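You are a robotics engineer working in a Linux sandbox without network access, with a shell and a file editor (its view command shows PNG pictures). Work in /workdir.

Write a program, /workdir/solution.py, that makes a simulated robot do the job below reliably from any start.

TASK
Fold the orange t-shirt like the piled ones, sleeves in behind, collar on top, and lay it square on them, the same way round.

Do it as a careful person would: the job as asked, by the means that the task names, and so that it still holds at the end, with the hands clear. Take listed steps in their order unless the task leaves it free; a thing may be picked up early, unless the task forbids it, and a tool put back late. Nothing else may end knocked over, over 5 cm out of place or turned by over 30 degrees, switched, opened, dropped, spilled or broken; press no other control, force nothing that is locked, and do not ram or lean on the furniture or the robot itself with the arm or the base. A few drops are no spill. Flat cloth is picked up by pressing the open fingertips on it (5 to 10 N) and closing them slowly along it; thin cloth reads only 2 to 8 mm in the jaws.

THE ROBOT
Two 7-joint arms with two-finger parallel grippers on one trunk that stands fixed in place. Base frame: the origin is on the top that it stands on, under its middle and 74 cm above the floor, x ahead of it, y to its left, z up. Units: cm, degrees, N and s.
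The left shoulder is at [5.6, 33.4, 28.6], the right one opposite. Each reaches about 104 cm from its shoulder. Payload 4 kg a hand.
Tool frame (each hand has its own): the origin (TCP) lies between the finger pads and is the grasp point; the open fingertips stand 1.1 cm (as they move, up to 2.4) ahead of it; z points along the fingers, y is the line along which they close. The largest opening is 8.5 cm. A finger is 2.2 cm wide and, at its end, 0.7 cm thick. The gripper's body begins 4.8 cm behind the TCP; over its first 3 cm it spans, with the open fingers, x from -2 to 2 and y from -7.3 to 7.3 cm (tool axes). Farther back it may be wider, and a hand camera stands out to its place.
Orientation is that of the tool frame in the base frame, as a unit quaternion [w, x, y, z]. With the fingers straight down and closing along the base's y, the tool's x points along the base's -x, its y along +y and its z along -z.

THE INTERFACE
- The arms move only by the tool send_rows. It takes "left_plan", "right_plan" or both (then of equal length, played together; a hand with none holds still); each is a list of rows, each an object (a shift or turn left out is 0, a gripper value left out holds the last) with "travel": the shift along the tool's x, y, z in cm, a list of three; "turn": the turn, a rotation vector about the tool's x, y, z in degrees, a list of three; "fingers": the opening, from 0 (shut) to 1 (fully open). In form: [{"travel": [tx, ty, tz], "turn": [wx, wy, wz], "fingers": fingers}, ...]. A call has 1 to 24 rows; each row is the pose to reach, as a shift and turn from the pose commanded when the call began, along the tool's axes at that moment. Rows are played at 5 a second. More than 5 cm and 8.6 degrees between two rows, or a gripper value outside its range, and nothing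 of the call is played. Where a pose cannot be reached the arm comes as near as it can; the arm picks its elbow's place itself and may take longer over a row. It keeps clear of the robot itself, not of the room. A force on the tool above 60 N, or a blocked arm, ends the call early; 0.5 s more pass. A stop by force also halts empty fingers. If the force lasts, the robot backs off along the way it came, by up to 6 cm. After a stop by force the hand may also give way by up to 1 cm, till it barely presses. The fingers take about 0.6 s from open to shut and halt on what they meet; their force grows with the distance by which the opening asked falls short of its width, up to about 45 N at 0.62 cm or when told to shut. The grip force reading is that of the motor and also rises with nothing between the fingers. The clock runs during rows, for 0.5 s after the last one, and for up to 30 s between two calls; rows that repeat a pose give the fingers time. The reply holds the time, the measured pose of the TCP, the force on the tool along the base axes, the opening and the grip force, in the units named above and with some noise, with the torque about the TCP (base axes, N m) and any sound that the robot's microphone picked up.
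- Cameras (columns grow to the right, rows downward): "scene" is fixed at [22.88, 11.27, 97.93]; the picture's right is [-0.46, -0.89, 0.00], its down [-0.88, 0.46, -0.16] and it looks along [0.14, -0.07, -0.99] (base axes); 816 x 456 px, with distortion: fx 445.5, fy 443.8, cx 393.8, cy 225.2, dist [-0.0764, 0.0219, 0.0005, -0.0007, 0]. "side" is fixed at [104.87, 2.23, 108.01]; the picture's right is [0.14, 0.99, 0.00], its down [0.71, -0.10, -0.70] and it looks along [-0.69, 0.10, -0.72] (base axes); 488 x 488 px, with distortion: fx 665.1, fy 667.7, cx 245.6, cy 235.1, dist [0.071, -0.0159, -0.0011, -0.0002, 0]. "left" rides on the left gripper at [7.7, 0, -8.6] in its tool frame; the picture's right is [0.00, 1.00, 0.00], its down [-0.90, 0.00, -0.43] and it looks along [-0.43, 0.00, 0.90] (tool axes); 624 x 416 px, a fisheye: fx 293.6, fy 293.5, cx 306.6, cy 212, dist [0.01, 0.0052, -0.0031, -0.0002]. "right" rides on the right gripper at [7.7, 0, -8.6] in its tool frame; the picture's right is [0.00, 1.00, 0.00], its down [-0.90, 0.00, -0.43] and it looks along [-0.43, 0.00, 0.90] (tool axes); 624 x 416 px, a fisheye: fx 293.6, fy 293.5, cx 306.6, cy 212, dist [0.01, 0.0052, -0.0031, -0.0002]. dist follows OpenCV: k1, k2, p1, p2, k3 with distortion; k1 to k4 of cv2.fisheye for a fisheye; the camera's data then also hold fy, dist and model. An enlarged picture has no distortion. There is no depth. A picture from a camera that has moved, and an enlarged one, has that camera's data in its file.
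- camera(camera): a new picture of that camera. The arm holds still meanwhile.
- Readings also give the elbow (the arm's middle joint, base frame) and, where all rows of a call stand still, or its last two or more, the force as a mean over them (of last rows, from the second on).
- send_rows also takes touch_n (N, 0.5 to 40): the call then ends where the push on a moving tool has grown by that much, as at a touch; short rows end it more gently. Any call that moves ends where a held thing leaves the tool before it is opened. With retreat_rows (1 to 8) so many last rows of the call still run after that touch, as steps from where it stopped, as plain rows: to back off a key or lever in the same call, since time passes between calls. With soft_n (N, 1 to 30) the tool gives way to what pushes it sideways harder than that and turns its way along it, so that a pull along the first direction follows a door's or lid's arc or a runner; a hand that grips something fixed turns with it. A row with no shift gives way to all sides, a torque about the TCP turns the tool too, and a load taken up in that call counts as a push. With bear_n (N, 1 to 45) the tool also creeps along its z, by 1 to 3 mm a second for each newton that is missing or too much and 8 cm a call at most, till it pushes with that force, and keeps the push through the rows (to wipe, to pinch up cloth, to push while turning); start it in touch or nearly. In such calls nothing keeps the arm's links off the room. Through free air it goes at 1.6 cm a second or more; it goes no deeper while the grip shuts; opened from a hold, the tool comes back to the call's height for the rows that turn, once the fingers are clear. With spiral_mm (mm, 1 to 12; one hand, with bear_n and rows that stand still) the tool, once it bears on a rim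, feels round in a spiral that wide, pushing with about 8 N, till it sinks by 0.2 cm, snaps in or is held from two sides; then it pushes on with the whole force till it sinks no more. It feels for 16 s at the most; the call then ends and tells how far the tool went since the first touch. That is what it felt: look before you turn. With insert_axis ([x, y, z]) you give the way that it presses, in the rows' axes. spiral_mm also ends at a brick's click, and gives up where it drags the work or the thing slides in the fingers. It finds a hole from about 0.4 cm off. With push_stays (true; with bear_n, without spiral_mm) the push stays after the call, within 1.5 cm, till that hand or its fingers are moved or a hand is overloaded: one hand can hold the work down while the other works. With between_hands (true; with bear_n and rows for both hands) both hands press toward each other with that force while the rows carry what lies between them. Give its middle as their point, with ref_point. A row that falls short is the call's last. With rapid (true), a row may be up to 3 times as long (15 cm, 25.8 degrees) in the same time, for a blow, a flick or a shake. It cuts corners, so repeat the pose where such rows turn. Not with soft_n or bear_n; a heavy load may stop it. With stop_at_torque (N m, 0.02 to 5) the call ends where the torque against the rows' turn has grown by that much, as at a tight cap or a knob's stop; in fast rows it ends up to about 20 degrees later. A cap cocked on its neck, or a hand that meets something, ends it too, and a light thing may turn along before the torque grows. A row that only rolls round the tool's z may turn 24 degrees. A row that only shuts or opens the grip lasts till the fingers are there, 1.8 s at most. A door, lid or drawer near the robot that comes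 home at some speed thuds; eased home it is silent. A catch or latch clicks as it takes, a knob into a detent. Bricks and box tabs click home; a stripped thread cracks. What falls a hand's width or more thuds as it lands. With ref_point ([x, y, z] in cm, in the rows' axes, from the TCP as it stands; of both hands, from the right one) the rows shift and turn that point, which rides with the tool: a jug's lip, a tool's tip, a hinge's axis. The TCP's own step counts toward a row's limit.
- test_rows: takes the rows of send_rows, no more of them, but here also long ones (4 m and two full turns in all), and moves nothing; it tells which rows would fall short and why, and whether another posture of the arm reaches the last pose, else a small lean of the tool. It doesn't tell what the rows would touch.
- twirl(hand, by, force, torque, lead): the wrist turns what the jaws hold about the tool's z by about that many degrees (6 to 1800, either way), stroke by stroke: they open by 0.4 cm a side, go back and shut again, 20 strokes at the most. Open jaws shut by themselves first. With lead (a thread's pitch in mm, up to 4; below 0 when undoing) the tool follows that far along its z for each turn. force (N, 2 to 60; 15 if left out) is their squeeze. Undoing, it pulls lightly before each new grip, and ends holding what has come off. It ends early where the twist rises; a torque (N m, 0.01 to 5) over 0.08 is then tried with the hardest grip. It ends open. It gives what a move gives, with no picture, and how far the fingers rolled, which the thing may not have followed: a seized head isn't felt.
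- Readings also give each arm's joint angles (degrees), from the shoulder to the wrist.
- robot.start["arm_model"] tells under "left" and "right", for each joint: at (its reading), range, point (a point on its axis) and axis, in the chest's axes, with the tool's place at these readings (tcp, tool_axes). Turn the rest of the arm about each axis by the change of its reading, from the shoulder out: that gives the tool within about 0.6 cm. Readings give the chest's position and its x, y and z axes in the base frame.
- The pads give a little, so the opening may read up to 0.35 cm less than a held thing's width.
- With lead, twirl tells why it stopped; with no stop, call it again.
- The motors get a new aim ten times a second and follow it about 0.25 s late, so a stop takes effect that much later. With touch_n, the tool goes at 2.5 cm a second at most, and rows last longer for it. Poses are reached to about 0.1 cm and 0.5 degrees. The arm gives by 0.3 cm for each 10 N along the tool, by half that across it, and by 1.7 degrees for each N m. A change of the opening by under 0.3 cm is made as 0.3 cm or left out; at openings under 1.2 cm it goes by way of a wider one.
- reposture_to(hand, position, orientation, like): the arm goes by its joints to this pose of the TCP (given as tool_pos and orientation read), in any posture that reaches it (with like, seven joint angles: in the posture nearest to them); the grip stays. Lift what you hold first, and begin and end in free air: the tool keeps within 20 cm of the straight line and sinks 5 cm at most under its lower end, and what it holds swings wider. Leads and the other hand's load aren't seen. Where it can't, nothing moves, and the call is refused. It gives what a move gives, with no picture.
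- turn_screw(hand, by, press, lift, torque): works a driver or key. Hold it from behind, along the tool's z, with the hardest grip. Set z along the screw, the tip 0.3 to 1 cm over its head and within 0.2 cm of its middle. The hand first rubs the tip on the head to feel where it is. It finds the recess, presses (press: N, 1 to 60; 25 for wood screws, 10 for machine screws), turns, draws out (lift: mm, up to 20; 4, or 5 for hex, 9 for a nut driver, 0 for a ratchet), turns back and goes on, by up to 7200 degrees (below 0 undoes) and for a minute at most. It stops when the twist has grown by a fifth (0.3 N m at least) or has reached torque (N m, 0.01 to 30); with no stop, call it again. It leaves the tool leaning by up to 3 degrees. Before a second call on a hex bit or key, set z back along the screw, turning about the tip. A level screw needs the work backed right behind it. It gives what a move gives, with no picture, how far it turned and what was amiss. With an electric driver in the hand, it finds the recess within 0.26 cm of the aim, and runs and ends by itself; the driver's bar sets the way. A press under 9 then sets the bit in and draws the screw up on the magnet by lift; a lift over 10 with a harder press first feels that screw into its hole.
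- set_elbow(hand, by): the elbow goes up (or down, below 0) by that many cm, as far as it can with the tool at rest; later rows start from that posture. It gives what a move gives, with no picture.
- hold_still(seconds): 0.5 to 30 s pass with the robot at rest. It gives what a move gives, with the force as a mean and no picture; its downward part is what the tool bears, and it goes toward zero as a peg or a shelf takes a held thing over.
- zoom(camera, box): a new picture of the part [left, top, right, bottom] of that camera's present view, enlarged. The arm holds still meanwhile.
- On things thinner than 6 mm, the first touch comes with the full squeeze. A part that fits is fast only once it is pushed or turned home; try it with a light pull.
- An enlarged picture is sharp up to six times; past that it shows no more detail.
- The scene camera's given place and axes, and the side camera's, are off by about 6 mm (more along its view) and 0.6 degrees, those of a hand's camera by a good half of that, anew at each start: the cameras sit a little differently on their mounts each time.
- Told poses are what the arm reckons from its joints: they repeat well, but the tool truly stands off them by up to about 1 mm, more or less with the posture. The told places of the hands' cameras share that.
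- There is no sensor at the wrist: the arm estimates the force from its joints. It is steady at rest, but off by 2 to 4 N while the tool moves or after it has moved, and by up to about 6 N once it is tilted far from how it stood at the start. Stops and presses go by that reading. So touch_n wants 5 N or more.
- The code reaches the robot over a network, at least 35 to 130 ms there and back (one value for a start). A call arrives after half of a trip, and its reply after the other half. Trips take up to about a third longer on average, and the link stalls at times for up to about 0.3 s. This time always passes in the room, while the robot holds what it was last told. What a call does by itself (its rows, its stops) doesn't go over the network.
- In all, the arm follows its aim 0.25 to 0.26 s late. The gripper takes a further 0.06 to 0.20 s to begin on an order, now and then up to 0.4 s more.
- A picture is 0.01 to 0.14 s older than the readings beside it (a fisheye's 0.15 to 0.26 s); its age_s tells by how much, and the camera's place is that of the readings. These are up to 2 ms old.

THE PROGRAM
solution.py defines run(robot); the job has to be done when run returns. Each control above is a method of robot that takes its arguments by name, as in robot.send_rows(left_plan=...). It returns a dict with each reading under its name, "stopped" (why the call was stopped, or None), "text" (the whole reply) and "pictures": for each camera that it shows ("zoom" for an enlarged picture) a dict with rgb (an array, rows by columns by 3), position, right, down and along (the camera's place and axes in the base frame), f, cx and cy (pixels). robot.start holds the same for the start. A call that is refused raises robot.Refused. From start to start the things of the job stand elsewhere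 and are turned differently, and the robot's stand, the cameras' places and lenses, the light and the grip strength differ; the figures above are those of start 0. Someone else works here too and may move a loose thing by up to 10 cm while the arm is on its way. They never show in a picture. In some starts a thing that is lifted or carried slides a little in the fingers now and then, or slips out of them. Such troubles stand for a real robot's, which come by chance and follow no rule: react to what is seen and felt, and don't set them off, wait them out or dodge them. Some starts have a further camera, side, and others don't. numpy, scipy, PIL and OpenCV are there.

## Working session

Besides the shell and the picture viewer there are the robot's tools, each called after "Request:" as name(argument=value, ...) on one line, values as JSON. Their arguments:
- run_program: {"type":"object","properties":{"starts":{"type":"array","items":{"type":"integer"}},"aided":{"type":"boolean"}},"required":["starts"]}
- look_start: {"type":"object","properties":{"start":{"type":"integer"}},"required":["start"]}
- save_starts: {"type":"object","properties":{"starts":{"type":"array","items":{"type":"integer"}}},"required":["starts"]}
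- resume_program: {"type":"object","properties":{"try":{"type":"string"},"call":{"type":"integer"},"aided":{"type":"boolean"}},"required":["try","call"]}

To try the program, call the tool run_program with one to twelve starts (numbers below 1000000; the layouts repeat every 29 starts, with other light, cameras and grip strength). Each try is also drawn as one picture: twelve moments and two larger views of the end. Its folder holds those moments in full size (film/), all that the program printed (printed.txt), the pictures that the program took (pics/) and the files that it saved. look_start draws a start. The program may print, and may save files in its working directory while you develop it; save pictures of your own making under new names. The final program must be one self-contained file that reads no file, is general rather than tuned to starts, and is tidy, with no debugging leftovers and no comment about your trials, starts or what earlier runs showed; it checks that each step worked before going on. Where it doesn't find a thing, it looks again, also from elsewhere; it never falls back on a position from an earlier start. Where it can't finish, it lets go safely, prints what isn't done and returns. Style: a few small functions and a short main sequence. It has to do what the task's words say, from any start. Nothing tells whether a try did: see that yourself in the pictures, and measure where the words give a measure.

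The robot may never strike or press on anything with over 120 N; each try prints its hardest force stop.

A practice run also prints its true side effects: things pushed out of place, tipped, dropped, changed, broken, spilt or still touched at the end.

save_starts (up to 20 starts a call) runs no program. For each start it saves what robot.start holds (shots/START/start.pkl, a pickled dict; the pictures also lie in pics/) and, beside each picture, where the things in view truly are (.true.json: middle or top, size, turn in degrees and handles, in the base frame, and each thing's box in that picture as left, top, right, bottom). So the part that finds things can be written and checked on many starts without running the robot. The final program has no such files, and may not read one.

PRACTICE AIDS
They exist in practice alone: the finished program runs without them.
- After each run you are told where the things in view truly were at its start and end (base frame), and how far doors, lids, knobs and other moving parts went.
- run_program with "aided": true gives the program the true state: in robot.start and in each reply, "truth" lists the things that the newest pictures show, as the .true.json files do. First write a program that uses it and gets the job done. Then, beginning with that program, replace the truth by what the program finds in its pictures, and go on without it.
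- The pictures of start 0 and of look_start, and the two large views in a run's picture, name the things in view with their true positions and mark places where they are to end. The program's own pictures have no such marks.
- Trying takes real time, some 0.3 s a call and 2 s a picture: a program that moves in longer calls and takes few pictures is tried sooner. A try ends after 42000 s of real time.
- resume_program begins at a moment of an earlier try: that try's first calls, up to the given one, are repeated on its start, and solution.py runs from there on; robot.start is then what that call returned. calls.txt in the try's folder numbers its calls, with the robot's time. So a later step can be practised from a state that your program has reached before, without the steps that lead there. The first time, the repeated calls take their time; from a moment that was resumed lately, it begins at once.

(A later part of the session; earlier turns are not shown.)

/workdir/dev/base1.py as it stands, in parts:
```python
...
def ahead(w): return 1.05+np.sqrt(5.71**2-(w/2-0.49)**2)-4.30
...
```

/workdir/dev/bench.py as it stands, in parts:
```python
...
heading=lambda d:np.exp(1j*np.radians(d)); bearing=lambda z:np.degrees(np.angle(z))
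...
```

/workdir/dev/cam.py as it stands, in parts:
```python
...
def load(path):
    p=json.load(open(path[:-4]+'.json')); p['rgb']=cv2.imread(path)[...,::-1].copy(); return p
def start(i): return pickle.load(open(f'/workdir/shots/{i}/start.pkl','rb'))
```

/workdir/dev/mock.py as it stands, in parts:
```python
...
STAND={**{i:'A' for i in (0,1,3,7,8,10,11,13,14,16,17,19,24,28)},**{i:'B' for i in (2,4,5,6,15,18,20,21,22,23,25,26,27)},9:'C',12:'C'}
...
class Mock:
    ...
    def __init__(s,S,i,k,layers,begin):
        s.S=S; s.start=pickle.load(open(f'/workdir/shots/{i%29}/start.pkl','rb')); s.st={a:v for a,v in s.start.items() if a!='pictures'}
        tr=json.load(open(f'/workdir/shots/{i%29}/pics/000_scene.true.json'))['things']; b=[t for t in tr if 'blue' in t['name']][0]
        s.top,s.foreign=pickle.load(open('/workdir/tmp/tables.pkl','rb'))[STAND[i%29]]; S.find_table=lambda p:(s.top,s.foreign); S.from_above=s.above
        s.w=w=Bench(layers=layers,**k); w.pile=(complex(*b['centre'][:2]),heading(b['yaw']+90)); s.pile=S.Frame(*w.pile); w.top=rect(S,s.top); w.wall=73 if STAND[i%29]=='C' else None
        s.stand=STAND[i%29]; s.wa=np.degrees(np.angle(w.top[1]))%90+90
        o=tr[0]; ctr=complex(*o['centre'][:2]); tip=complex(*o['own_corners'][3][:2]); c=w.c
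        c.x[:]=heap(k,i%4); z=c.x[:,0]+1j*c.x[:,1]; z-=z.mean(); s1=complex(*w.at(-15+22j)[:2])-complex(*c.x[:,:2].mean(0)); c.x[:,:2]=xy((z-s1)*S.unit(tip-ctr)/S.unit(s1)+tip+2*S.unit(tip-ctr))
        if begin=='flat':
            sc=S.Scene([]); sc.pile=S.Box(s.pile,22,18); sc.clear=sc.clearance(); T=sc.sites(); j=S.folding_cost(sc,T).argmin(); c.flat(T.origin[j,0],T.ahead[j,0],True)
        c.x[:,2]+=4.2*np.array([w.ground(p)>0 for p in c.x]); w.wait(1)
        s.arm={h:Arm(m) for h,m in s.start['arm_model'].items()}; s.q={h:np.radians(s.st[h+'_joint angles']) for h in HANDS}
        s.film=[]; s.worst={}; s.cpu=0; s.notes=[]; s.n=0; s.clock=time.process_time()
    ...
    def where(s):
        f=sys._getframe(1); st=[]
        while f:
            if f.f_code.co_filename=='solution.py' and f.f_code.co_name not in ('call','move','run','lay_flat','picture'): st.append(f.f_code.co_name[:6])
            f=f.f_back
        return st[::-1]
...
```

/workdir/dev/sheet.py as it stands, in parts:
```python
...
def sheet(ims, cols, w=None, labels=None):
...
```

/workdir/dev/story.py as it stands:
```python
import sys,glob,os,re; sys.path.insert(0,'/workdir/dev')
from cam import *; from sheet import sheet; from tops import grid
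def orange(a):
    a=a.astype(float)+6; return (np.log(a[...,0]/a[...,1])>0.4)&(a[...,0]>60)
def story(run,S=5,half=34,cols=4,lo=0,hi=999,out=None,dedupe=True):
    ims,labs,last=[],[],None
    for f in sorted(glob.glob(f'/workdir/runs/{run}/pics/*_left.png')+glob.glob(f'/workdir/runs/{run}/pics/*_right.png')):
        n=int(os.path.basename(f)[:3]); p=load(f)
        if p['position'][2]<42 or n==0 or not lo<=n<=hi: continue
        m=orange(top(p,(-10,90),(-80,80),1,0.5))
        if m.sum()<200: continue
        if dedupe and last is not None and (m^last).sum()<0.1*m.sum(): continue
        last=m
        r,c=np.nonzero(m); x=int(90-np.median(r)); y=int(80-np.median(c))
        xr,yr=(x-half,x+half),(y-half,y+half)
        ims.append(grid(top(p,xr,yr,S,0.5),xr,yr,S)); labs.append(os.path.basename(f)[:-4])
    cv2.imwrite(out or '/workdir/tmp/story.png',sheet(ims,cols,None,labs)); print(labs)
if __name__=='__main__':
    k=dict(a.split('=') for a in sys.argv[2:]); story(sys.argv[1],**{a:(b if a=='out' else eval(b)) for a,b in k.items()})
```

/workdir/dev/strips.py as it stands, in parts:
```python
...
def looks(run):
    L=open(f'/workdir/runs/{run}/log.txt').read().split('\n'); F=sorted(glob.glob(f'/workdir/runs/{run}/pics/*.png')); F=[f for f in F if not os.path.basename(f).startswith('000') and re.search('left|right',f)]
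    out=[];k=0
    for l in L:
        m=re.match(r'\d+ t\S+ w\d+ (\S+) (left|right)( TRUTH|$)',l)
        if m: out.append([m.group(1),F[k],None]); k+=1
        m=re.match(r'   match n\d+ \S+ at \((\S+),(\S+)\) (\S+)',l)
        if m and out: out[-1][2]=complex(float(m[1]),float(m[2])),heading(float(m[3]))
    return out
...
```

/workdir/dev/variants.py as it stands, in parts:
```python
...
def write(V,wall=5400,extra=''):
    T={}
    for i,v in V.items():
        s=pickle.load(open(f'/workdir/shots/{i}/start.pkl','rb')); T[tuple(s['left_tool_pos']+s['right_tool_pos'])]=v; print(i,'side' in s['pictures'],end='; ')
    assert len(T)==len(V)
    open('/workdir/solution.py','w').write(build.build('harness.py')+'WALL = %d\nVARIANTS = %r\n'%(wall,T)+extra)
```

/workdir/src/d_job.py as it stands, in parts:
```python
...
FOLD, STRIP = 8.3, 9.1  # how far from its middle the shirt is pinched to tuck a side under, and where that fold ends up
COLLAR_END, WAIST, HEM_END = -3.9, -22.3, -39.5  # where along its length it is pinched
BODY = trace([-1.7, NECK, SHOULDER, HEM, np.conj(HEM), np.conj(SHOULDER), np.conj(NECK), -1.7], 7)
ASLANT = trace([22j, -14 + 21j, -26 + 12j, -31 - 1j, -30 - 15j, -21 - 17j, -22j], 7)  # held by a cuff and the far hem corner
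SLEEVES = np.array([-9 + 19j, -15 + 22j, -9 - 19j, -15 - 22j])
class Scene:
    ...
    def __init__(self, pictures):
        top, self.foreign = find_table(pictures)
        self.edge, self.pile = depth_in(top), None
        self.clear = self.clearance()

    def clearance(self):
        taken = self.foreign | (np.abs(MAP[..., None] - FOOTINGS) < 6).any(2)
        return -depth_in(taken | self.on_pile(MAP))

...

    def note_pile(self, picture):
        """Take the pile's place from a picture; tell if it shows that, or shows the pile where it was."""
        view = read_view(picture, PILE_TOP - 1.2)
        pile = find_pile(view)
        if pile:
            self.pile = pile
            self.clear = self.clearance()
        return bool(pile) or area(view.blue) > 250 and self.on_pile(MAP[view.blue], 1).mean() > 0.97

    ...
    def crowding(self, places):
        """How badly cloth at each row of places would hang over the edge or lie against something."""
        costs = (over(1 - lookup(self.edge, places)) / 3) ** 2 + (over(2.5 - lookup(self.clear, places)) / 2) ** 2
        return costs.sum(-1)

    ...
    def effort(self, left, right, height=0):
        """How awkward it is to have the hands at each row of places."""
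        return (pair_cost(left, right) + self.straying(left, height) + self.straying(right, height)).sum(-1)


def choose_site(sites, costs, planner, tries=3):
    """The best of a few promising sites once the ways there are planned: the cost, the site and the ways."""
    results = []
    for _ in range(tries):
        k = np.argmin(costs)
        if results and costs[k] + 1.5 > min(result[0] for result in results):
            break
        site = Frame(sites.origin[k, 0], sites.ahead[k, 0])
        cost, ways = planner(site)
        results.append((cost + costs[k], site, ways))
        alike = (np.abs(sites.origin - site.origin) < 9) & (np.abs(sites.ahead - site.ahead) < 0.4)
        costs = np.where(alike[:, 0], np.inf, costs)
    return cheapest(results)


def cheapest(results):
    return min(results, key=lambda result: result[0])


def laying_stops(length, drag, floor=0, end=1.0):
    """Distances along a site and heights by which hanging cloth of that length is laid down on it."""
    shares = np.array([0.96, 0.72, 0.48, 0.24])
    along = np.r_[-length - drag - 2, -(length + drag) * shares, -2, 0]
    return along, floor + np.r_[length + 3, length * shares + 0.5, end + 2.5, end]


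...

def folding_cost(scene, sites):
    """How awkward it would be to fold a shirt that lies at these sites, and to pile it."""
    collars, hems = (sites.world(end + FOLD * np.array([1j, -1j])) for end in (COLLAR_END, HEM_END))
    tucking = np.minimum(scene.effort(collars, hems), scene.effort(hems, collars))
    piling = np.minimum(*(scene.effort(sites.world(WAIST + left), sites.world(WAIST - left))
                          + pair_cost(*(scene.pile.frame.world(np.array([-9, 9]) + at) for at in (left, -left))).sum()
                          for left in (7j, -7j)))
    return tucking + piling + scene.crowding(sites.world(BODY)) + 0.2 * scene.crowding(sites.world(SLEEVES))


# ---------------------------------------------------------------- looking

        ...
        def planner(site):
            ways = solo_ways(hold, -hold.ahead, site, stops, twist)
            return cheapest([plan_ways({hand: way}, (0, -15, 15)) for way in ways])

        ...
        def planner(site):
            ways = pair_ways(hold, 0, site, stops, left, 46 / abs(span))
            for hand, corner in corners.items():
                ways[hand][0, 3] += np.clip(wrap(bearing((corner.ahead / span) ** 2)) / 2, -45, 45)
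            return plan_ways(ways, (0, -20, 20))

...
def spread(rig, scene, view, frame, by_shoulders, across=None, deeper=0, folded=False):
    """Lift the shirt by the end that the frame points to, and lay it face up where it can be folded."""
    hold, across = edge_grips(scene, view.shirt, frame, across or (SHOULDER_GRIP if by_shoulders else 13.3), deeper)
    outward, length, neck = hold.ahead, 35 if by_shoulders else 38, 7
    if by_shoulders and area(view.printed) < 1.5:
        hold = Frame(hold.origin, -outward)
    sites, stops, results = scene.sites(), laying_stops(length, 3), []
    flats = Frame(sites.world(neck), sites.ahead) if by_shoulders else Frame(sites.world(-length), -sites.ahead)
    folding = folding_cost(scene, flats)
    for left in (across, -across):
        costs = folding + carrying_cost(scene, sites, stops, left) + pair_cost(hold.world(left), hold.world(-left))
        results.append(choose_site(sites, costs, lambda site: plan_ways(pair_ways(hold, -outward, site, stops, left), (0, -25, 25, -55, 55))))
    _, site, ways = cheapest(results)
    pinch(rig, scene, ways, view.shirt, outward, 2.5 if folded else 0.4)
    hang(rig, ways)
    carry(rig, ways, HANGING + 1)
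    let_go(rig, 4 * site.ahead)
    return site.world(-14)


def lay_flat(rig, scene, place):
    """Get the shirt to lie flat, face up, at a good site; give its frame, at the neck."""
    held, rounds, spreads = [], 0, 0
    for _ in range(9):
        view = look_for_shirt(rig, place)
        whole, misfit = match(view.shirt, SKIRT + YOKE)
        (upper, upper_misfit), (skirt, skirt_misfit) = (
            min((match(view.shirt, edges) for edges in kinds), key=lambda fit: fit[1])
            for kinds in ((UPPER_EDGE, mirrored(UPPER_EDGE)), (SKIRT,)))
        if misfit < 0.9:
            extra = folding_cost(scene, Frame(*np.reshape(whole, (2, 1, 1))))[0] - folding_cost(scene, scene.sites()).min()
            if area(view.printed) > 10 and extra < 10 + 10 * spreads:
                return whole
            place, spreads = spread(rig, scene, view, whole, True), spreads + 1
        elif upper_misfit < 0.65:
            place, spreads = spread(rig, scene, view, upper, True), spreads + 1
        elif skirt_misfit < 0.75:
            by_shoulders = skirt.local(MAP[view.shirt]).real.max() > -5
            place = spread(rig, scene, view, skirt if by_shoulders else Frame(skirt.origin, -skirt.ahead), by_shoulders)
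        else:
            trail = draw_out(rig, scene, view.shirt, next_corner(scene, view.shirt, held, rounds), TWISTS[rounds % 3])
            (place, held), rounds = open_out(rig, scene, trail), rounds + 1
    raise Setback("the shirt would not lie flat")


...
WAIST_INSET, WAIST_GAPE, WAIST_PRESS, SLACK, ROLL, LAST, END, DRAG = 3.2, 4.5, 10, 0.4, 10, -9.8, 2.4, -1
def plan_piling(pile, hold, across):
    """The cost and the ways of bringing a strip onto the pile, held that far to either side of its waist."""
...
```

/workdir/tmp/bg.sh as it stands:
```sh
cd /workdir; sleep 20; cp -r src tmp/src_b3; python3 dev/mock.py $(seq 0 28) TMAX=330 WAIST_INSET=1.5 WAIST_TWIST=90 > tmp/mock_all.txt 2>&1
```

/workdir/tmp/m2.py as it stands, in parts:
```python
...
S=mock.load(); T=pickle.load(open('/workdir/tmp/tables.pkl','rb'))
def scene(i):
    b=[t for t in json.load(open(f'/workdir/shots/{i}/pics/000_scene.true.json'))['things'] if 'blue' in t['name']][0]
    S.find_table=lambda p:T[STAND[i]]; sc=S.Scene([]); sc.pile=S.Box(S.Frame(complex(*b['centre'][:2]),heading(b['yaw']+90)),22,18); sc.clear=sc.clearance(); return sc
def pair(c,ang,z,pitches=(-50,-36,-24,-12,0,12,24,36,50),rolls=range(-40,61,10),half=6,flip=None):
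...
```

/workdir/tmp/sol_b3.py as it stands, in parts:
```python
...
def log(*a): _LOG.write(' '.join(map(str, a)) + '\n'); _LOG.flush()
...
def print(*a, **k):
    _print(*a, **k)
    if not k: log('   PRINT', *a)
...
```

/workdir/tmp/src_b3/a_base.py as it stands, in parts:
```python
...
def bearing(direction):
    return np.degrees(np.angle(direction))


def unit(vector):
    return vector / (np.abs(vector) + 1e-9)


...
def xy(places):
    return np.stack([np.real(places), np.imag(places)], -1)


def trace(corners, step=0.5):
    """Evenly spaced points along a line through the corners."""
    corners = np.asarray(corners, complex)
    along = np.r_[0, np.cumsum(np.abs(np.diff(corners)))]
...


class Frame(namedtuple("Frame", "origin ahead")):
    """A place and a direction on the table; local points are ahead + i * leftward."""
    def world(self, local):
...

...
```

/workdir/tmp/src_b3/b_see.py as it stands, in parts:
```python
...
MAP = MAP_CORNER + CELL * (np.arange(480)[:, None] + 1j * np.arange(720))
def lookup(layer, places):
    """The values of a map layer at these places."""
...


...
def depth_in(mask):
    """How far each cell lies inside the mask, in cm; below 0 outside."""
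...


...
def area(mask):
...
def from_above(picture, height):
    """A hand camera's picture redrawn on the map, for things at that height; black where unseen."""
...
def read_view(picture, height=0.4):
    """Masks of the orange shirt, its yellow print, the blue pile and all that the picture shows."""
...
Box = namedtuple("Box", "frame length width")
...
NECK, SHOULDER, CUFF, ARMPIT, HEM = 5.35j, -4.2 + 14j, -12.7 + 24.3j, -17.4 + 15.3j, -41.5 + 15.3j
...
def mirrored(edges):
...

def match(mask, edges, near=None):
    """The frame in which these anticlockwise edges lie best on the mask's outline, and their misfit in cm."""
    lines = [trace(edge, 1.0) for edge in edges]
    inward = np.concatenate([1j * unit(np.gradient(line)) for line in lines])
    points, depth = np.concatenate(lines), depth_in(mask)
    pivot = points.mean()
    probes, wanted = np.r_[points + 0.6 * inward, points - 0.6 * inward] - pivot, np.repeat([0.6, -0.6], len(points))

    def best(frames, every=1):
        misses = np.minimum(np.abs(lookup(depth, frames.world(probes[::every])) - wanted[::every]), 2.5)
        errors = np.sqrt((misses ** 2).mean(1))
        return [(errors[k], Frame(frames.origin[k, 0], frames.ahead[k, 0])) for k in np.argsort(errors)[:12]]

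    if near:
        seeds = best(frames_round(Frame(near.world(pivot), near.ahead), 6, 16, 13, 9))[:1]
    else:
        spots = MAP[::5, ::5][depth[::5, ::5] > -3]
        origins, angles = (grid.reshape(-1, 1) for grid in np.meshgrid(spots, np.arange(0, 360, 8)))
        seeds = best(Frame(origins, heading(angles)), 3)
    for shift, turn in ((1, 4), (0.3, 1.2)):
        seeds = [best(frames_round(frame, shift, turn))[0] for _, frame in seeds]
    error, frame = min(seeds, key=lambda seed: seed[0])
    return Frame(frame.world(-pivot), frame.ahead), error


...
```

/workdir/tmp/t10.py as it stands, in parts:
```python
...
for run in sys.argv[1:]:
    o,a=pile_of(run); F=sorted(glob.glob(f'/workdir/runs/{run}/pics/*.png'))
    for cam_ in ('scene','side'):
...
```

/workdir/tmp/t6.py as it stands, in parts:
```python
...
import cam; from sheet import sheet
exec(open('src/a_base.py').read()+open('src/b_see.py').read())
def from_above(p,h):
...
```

View /workdir/tmp/a.png

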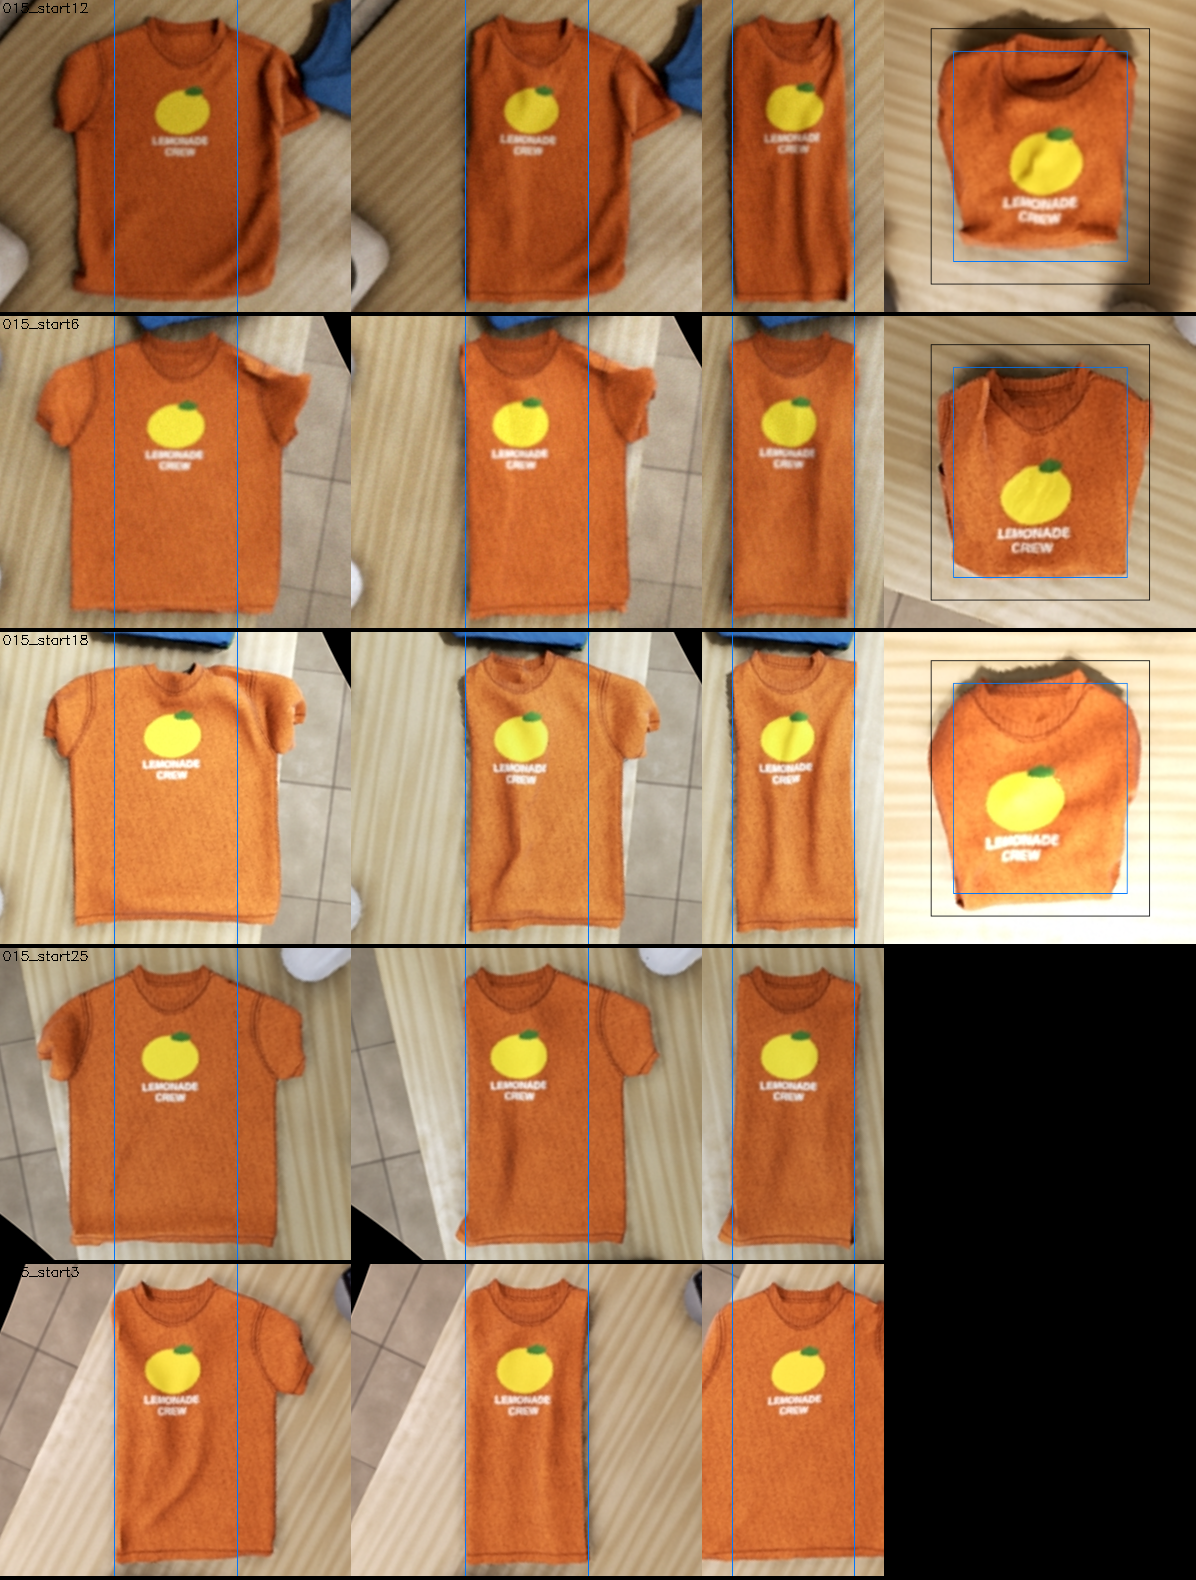

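```bash
cd /workdir; python3 - <<'E'
import re
p='src/d_job.py'; s=open(p).read()
s=s.replace('''BODY = trace([-1.7, NECK, SHOULDER, HEM, np.conj(HEM), np.conj(SHOULDER), np.conj(NECK), -1.7], 7)
''','''BODY = np.r_[NECK, -NECK, np.add.outer(np.linspace(SHOULDER.real, HEM.real, 6), np.linspace(-1j, 1j, 4) * HEM.imag).ravel()]
''')
old=s[s.index('def choose_site('):s.index('def cheapest(')]
new='''def promising(sites, costs, apart=9):
    """The sites with their costs, cheapest first, leaving out those much like an earlier one."""
    while np.isfinite(costs).any():
        k = np.argmin(costs)
        site = Frame(sites.origin[k, 0], sites.ahead[k, 0])
        yield costs[k], site
        alike = (np.abs(sites.origin - site.origin) < apart) & (np.abs(sites.ahead - site.ahead) < apart / 22)
        costs = np.where(alike[:, 0], np.inf, costs)


def choose_site(sites, costs, planner, tries=3):
    """The best of a few promising sites once the ways there are planned: the cost, the site and the ways."""
    results = []
    for guess, site in itertools.islice(promising(sites, costs), tries):
        if results and guess + 1.5 > cheapest(results)[0]:
            break
        cost, ways = planner(site)
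        results.append((guess + cost, site, ways))
    return cheapest(results)


'''
s=s.replace(old,new)
old=s[s.index('def folding_cost('):s.index('# ---------------------------------------------------------------- looking')]
new='''def tucking_cost(scene, sites):
    """How awkward it would be to tuck in the sides of a shirt that lies at these sites."""
    collars, hems = (sites.world(end + FOLD * np.array([1j, -1j])) for end in (COLLAR_END, HEM_END))
    return (np.minimum(scene.effort(collars, hems), scene.effort(hems, collars))
            + scene.crowding(sites.world(BODY)) + 0.2 * scene.crowding(sites.world(SLEEVES)))


def folding_cost(scene, site):
    """How awkward it would be to fold a shirt that lies at a site, and to pile it."""
    piling, _ = plan_piling(scene.pile.frame, Frame(site.world(WAIST), site.ahead), STRIP - WAIST_INSET)
    return piling + tucking_cost(scene, Frame(*np.reshape(site, (2, 1, 1))))[0]


def folding_sites(scene):
    """A column of good sites to fold the shirt at, and their costs."""
    sites, left = scene.sites(), 7j * np.sign(scene.pile.frame.ahead.real)
    guesses = tucking_cost(scene, sites) + scene.effort(sites.world(WAIST + left), sites.world(WAIST - left))
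    shortlist = [site for _, site in itertools.islice(promising(sites, guesses, 5), 70)]
    return Frame(*np.transpose(shortlist)[..., None]), np.array([folding_cost(scene, site) for site in shortlist])


'''
s=s.replace(old,new)
old=s[s.index('    sites, stops, results = scene.sites(), laying_stops(length, 3), []\n    flats'):s.index('    for left in (across, -across):')]
new='''    (flats, folding), stops, results = scene.folding, laying_stops(length, 3), []
    sites = Frame(flats.world(-neck), flats.ahead) if by_shoulders else Frame(flats.world(-length), -flats.ahead)
'''
s=s.replace(old,new)
s=s.replace('''            extra = folding_cost(scene, Frame(*np.reshape(whole, (2, 1, 1))))[0] - folding_cost(scene, scene.sites()).min()
''','''            extra = folding_cost(scene, whole) - scene.folding[1].min()
''')
s=s.replace('''        if pile:
            self.pile = pile
            self.clear = self.clearance()
''','''        if pile:
            self.place_pile(pile)
''')
s=s.replace('''    def note_pile(self, picture):''','''    def place_pile(self, pile):
        moved = not self.pile or abs(pile.frame.origin - self.pile.frame.origin) > 2
        self.pile = pile
        self.clear = self.clearance()
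        if moved:
            self.folding = folding_sites(self)

    def note_pile(self, picture):''')
s=s.replace("self.edge, self.pile = depth_in(top), None","self.edge, self.pile, self.folding = depth_in(top), None, None")
open(p,'w').write(s)
p='dev/mock.py'; s=open(p).read()
s=s.replace("sc.pile=S.Box(s.pile,22,18); sc.clear=sc.clearance(); T=sc.sites(); j=S.folding_cost(sc,T).argmin();","sc.place_pile(S.Box(s.pile,22,18)); T=sc.folding[0]; j=sc.folding[1].argmin();")
open(p,'w').write(s)
p='tmp/m2.py'; s=open(p).read()
s=s.replace("sc.pile=S.Box(S.Frame(complex(*b['centre'][:2]),heading(b['yaw']+90)),22,18); sc.clear=sc.clearance(); return sc","sc.place_pile(S.Box(S.Frame(complex(*b['centre'][:2]),heading(b['yaw']+90)),22,18)); return sc")
open(p,'w').write(s)
E
cat > tmp/m3.py <<'E'
import sys; sys.path.insert(0,'/workdir/tmp')
from m2 import *
def job(i):
    t=time.process_time(); sc=scene(i); t=time.process_time()-t; T,c=sc.folding; tk=S.tucking_cost(sc,T); W=T.world(S.WAIST)[:,0]
    f=lambda k:'#%d %.0f+%.0f (%.0f,%.0f) %.0f'%(k,tk[k],c[k]-tk[k],W[k].real,W[k].imag,S.bearing(T.ahead[k,0]))
    return '%d %s %s %d %.1fs n%d '%(i,STAND[i],np.round(sc.pile.frame.origin),S.bearing(sc.pile.frame.ahead),t,(c<c.min()+8).sum())+' | '.join(map(f,np.argsort(c)[:4]))
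if __name__=='__main__':
    with Pool(2) as p: print('\n'.join(p.map(job,sorted([int(a) for a in sys.argv[1:]] or range(29),key=STAND.get),1)))
E
python3 tmp/m3.py
```

```text
0 A (44+28j) 118 3.7s n5 #7 10+7 (24,1) 80 | #6 10+11 (22,0) 90 | #17 16+6 (22,5) 90 | #11 13+9 (25,-3) 70
1 A (50+30j) 155 3.3s n4 #3 3+5 (27,4) 70 | #4 5+5 (26,3) 80 | #9 8+5 (25,3) 90 | #19 10+6 (27,-1) 70
3 A (48+40j) 149 2.8s n9 #12 2+6 (30,7) 70 | #9 3+6 (29,8) 80 | #18 5+6 (26,3) 80 | #35 5+5 (29,13) 80
7 A (53+24j) 123 3.4s n5 #1 6+9 (26,3) 80 | #6 6+10 (27,2) 70 | #7 8+9 (25,3) 90 | #21 12+9 (25,8) 90
8 A (47+35j) 124 3.3s n6 #3 3+6 (27,4) 70 | #5 5+6 (26,3) 80 | #16 7+6 (26,8) 80 | #13 8+6 (25,3) 90
10 A (45+41j) 122 3.2s n9 #13 3+8 (29,8) 80 | #15 3+8 (27,4) 70 | #21 3+8 (32,7) 70 | #18 5+7 (26,3) 80
11 A (50+37j) 109 3.5s n6 #7 4+9 (29,6) 80 | #12 4+11 (30,4) 70 | #20 7+9 (28,8) 90 | #16 8+8 (31,8) 120
13 A (40+37j) 150 3.2s n7 #4 3+5 (27,4) 70 | #5 4+5 (26,6) 80 | #8 6+6 (24,1) 80 | #14 8+5 (25,5) 90
14 A (53+26j) 148 3.4s n4 #3 5+6 (26,3) 80 | #5 5+6 (27,2) 70 | #9 8+6 (25,3) 90 | #23 12+5 (26,8) 100
16 A (43+30j) 106 4.2s n4 #4 10+9 (24,1) 80 | #1 9+11 (26,3) 120 | #11 14+11 (25,-3) 70 | #14 16+9 (23,7) 110
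17 A (42+26j) 131 3.7s n5 #4 12+8 (22,0) 90 | #7 15+7 (25,-3) 70 | #6 14+8 (24,-2) 80 | #1 12+11 (27,3) 130
19 A (39+34j) 140 3.4s n4 #6 6+5 (27,2) 70 | #5 6+6 (24,3) 80 | #10 9+7 (24,3) 100 | #16 11+8 (24,-2) 80
24 A (48+42j) 109 3.5s n12 #14 3+14 (29,8) 80 | #18 2+15 (30,7) 70 | #9 4+15 (37,11) -170 | #30 7+13 (28,8) 90
28 A (46+28j) 118 3.6s n7 #5 8+7 (24,1) 80 | #19 13+6 (27,2) 70 | #16 14+6 (22,5) 90 | #8 9+12 (22,0) 90
2 B (25+12j) -166 4.2s n7 #27 8+11 (31,-21) -100 | #18 9+13 (32,-18) 180 | #36 14+9 (32,-23) 180 | #13 3+20 (33,-20) -90
4 B (29+9j) 167 3.9s n4 #8 4+13 (34,-23) -100 | #15 6+16 (33,-29) -110 | #28 11+11 (33,-24) -110 | #32 14+10 (32,-23) 180
5 B (34+26j) -172 4.1s n29 #28 3+10 (35,-15) -90 | #21 2+10 (35,-10) -90 | #12 2+11 (34,-8) -100 | #22 5+9 (32,-0) 180
6 B (32+20j) -161 4.3s n12 #12 2+12 (31,-13) -80 | #17 2+11 (33,-18) -90 | #21 3+12 (34,-23) -100 | #20 5+11 (34,-13) -100
15 B (30+12j) 149 4.4s n3 #14 8+17 (32,-16) 170 | #12 8+18 (32,-18) 180 | #38 14+17 (31,-15) 160 | #16 8+26 (30,-21) 110
18 B (30+19j) 178 3.8s n12 #12 3+11 (33,-13) -90 | #18 2+12 (33,-18) -90 | #22 3+12 (34,-23) -100 | #24 3+13 (34,-13) -80
20 B (31+23j) 177 4.0s n23 #18 3+14 (33,-15) -90 | #23 2+14 (34,-11) -80 | #14 2+15 (33,-10) -90 | #19 5+13 (32,-6) 170
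21 B (25+6j) 180 3.8s n4 #7 4+16 (34,-26) -100 | #19 9+11 (33,-27) -110 | #22 14+10 (32,-20) 180 | #9 3+22 (35,-25) -90
22 B (23+13j) -147 4.3s n6 #12 3+16 (34,-23) -100 | #26 7+16 (33,-18) -90 | #34 10+14 (33,-24) -110 | #38 12+14 (35,-19) -110
23 B (23+12j) 151 4.5s n3 #17 9+19 (32,-19) 170 | #22 11+20 (32,-20) 180 | #52 19+17 (32,-14) 170 | #30 12+26 (30,-21) 110
25 B (30+23j) 180 4.0s n20 #22 2+13 (34,-11) -80 | #18 3+13 (33,-15) -90 | #14 2+15 (33,-10) -90 | #41 7+11 (31,-16) -100
26 B (24+6j) 154 3.9s n6 #19 11+29 (31,-33) -120 | #26 16+26 (32,-24) 170 | #38 17+27 (33,-27) -110 | #9 6+40 (33,-32) -110
27 B (23+13j) -158 4.5s n13 #21 8+15 (32,-18) 180 | #27 8+16 (33,-27) -110 | #26 8+16 (31,-21) -100 | #15 3+22 (34,-26) -100
9 C (25-10j) 22 4.5s n33 #31 6+11 (43,15) 50 | #30 6+11 (38,18) 0 | #4 3+15 (41,18) 60 | #66 9+10 (41,21) 10
12 C (26-16j) 14 4.5s n24 #29 3+8 (40,12) 0 | #50 5+8 (43,11) -10 | #25 3+10 (38,11) -10 | #8 1+12 (38,14) 10
```

```bash
cd /workdir; cat dev/stories.py; python3 dev/stories.py 015_start13 015_start12 015_start6 015_start18 015_start25 015_start3; grep -h "match\|PRINT" runs/015_start13/log.txt
```

```text
import sys; sys.path.insert(0,'/workdir/dev')
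from story import *
k=dict(S=2.7,half=34,cols=8,lo=9); out='/workdir/tmp/a.png'; ims=[]
for a in sys.argv[1:]:
    if a.startswith('out='): out=a[4:]
    elif '=' in a: k[a.split('=')[0]]=eval(a.split('=')[1])
for r in sys.argv[1:]:
    if '=' not in r: story(r,**k,out='/workdir/tmp/s.png'); ims.append(cv2.imread('/workdir/tmp/s.png'))
W=max(i.shape[1] for i in ims); cv2.imwrite(out,np.vstack([np.pad(i,((0,6),(0,W-i.shape[1]),(0,0))) for i in ims]))
['011_right', '029_left', '050_left', '055_right', '074_left', '094_left', '114_left', '131_left', '149_left', '166_right', '182_left', '200_left', '217_left', '235_left']
['011_left', '029_right', '050_left', '070_left', '092_left', '112_left', '129_left', '154_right']
['011_right', '029_right', '050_right', '073_right', '094_right', '112_right', '135_left']
['011_right', '029_right', '050_right', '073_right', '094_right', '112_right', '115_left', '136_left']
['010_right', '028_right', '049_right', '071_right', '092_right', '110_right', '113_left', '130_right', '145_right', '163_right', '179_right', '197_right', '213_right', '231_right']
['011_right', '029_left', '051_left', '071_left', '091_left', '109_left', '113_left', '131_right', '146_left', '166_left', '183_left', '201_left', '216_left', '235_left', '253_left']
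   match n11 1.96 at (16.8,29.6) 97 area 361
   match n10 1.27 at (31.2,12.5) 112 area 361
   match n10 1.15 at (14.2,-10.2) 173 area 361
   match n4 1.72 at (16.8,29.5) 97 area 361
   match n11 1.54 at (10.9,18.5) 145 area 1091
   match n10 0.87 at (39.8,-12.4) -57 area 1091
   match n10 1.03 at (51.3,2.9) -17 area 1091
   match n4 0.99 at (9.7,16.7) 149 area 1091
   PRINT the shirt has been moved
   match n11 1.56 at (12.9,20.1) 144 area 1141
   match n10 0.82 at (41.4,-11.7) -56 area 1141
   match n10 1.04 at (52.5,3.4) -17 area 1141
   match n4 1.10 at (12.1,19.0) 146 area 1141
   match n11 1.64 at (11.8,-6.8) -127 area 868
   match n10 0.45 at (35.5,-2.3) -49 area 868
   match n10 0.70 at (39.0,1.7) -34 area 868
   match n4 1.38 at (2.8,25.1) 154 area 868
   match n11 0.60 at (34.8,24.1) 69 area 1330
   match n10 1.07 at (44.0,19.5) 51 area 1330
   match n10 0.60 at (35.3,24.4) 71 area 1330
   match n4 0.31 at (34.1,23.9) 69 area 1330
   match n11 0.95 at (37.0,21.7) 65 area 1269
   match n10 1.06 at (41.4,19.9) 61 area 1269
   match n10 1.07 at (31.4,22.9) 83 area 1269
   match n4 0.81 at (37.3,22.0) 65 area 1269
   PRINT the shirt is not in the fingers
   match n11 1.49 at (5.7,-11.1) -141 area 788
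   match n10 1.18 at (17.7,12.1) 170 area 788
   match n10 0.95 at (16.8,1.1) -174 area 788
   match n4 0.98 at (5.2,-10.8) -141 area 788
   match n11 1.53 at (20.2,29.3) 113 area 1007
   match n10 0.48 at (30.9,-12.6) -75 area 1007
   match n10 0.61 at (40.7,-7.6) -51 area 1007
   match n4 1.33 at (57.4,-3.6) -11 area 1007
   match n11 1.37 at (46.8,-6.5) -46 area 1095
   match n10 0.72 at (25.0,28.2) 109 area 1095
   match n10 0.79 at (14.2,21.1) 135 area 1095
   match n4 1.40 at (45.8,-8.9) -51 area 1095
   PRINT wall
```

View /workdir/tmp/a.png

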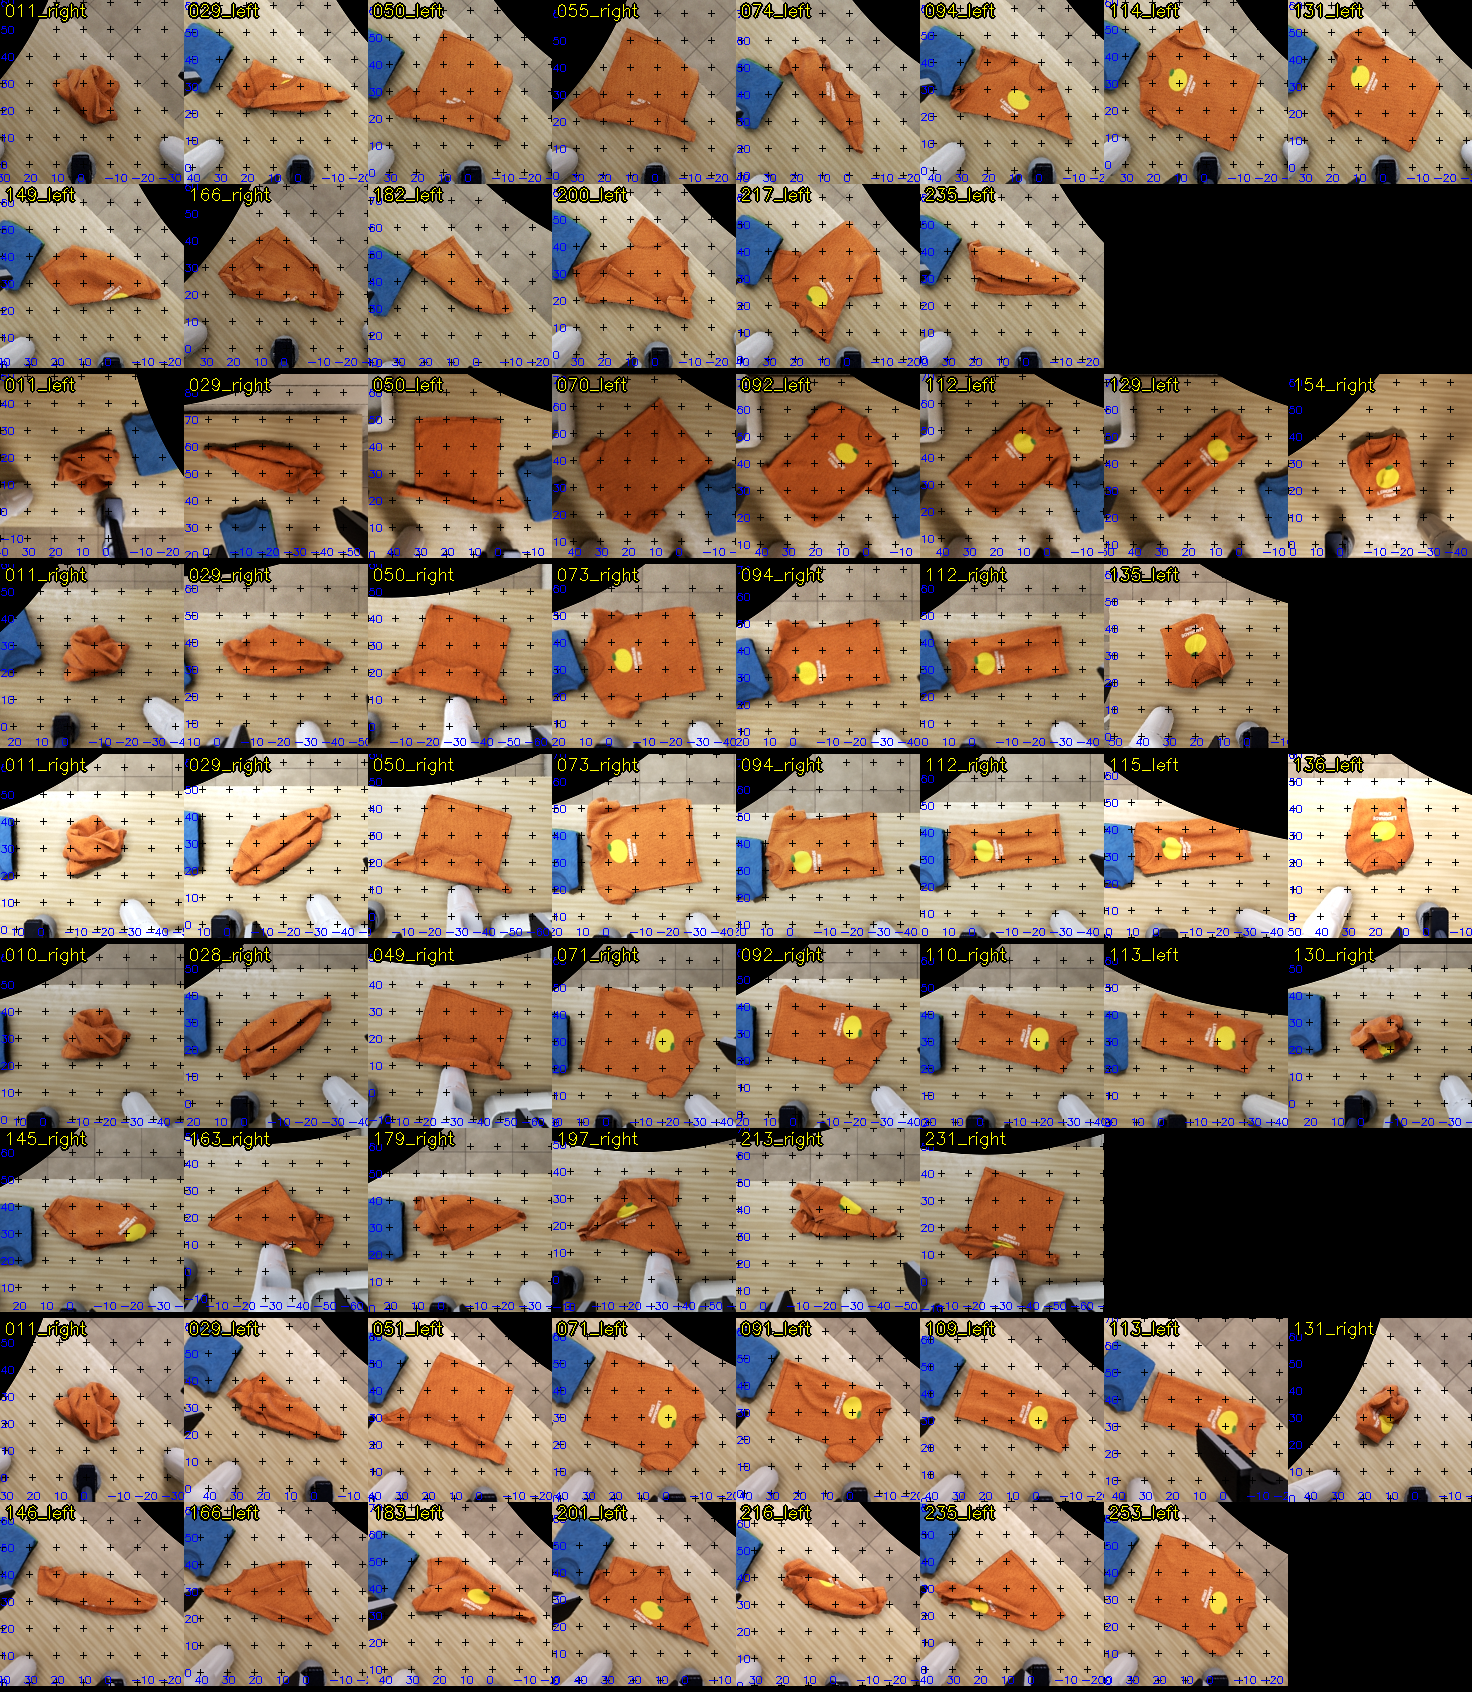

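```bash
cd /workdir; python3 - <<'E'
p='src/b_see.py'; s=open(p).read()
old=s[s.index('def match('):s.index('    if near:')]
new='''def match(mask, edges, near=None, hidden=None):
    """The frame in which these anticlockwise edges lie best on the mask's outline, and their misfit in cm.

    Where a map layer tells that cloth may be hidden, a miss counts for little.
    """
    lines = [trace(edge, 1.0) for edge in edges]
    inward = np.concatenate([1j * unit(np.gradient(line)) for line in lines])
    points, depth = np.concatenate(lines), depth_in(mask)
    pivot = points.mean()
    probes, wanted = np.r_[points + 0.6 * inward, points - 0.6 * inward] - pivot, np.repeat([0.6, -0.6], len(points))
    worst = np.full(MAP.shape, 2.5) if hidden is None else np.where(hidden & (depth > -7), 0.8, 2.5)

    def best(frames, every=1):
        places = frames.world(probes[::every])
        misses = np.minimum(np.abs(lookup(depth, places) - wanted[::every]), lookup(worst, places))
        errors = np.sqrt((misses ** 2).mean(1))
        return [(errors[k], Frame(frames.origin[k, 0], frames.ahead[k, 0])) for k in np.argsort(errors)[:12]]

'''
s=s.replace(old,new); open(p,'w').write(s)
E
cat > tmp/m4.py <<'E'
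import sys,glob,re,os; sys.path.insert(0,'/workdir/tmp')
from m2 import *
import cam; from sheet import sheet
def views():
    out=[]
    for run in sorted(glob.glob('/workdir/runs/01[2-9]_*')+glob.glob('/workdir/runs/02*')):
        if not os.path.exists(run+'/log.txt'): continue
        F=[f for f in sorted(glob.glob(run+'/pics/*.png')) if not os.path.basename(f).startswith('000') and re.search('left|right',f)]; k=0; last=None
        for l in open(run+'/log.txt'):
            m=re.match(r'\d+ t\S+ w\d+ (\S+) (left|right)( TRUTH|$)',l.rstrip())
            if m: last=(m[1],F[k]); k+=1
            if l.startswith('   match') and last and 'tuck' not in last[0]: out.append(last[1]); last=None
    return out
def job(f):
    i=int(re.search(r'start(\d+)',f)[1])%29; v=S.read_view(cam.load(f)); hid=S.depth_in(T[STAND[i]][0])<0.5
    if S.area(v.shirt)<700: return None
    R=[]
    for h in (None,hid):
        R.append([S.match(v.shirt,S.SKIRT+S.YOKE,None,h),min((S.match(v.shirt,e,None,h) for e in (S.UPPER_EDGE,S.mirrored(S.UPPER_EDGE))),key=lambda r:r[1]),S.match(v.shirt,S.SKIRT,None,h)])
    im=S.from_above(cam.load(f),.4)[...,::-1].copy()
    for (F,e),E,c in zip(R[1][::2],(S.SKIRT+S.YOKE,S.SKIRT),((255,0,0),(0,255,0))):
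        if e<1.2:
            for l in E: cv2.polylines(im,[np.rint(S.xy(F.world(np.array(l))-S.MAP_CORNER)[:,::-1]*4).astype(np.int32)],False,c,1)
    o=S.MAP[v.shirt].mean(); r,c=int((o.real+20)*4),int((o.imag+90)*4); im=np.pad(im,((150,150),(150,150),(0,0)))[r+20:r+280,c+20:c+280][::-1,::-1].copy()
    return f,[[e for _,e in r] for r in R],im,S.area(v.shirt)
if __name__=='__main__':
    with Pool(2) as p: R=[r for r in p.map(job,views(),1) if r]
    R.sort(key=lambda r:r[1][1][2]); print(len(R))
    for f,(a,b),im,A in R:
        cv2.putText(im,'%.2f %.2f %.2f'%tuple(a),(2,235),0,.6,(0,0,0),2); cv2.putText(im,'%.2f %.2f %.2f %d'%(*b,A),(2,255),0,.6,(128,0,0),2)
    cv2.imwrite('/workdir/tmp/a.png',sheet([r[2] for r in R],9,195,[re.sub(r'.*runs/0|start|/pics|_(left|right).*','',r[0]) for r in R]))
E
time python3 tmp/m4.py
```

```text
70
real	0m36.841s
user	0m55.363s
sys	0m11.195s
```

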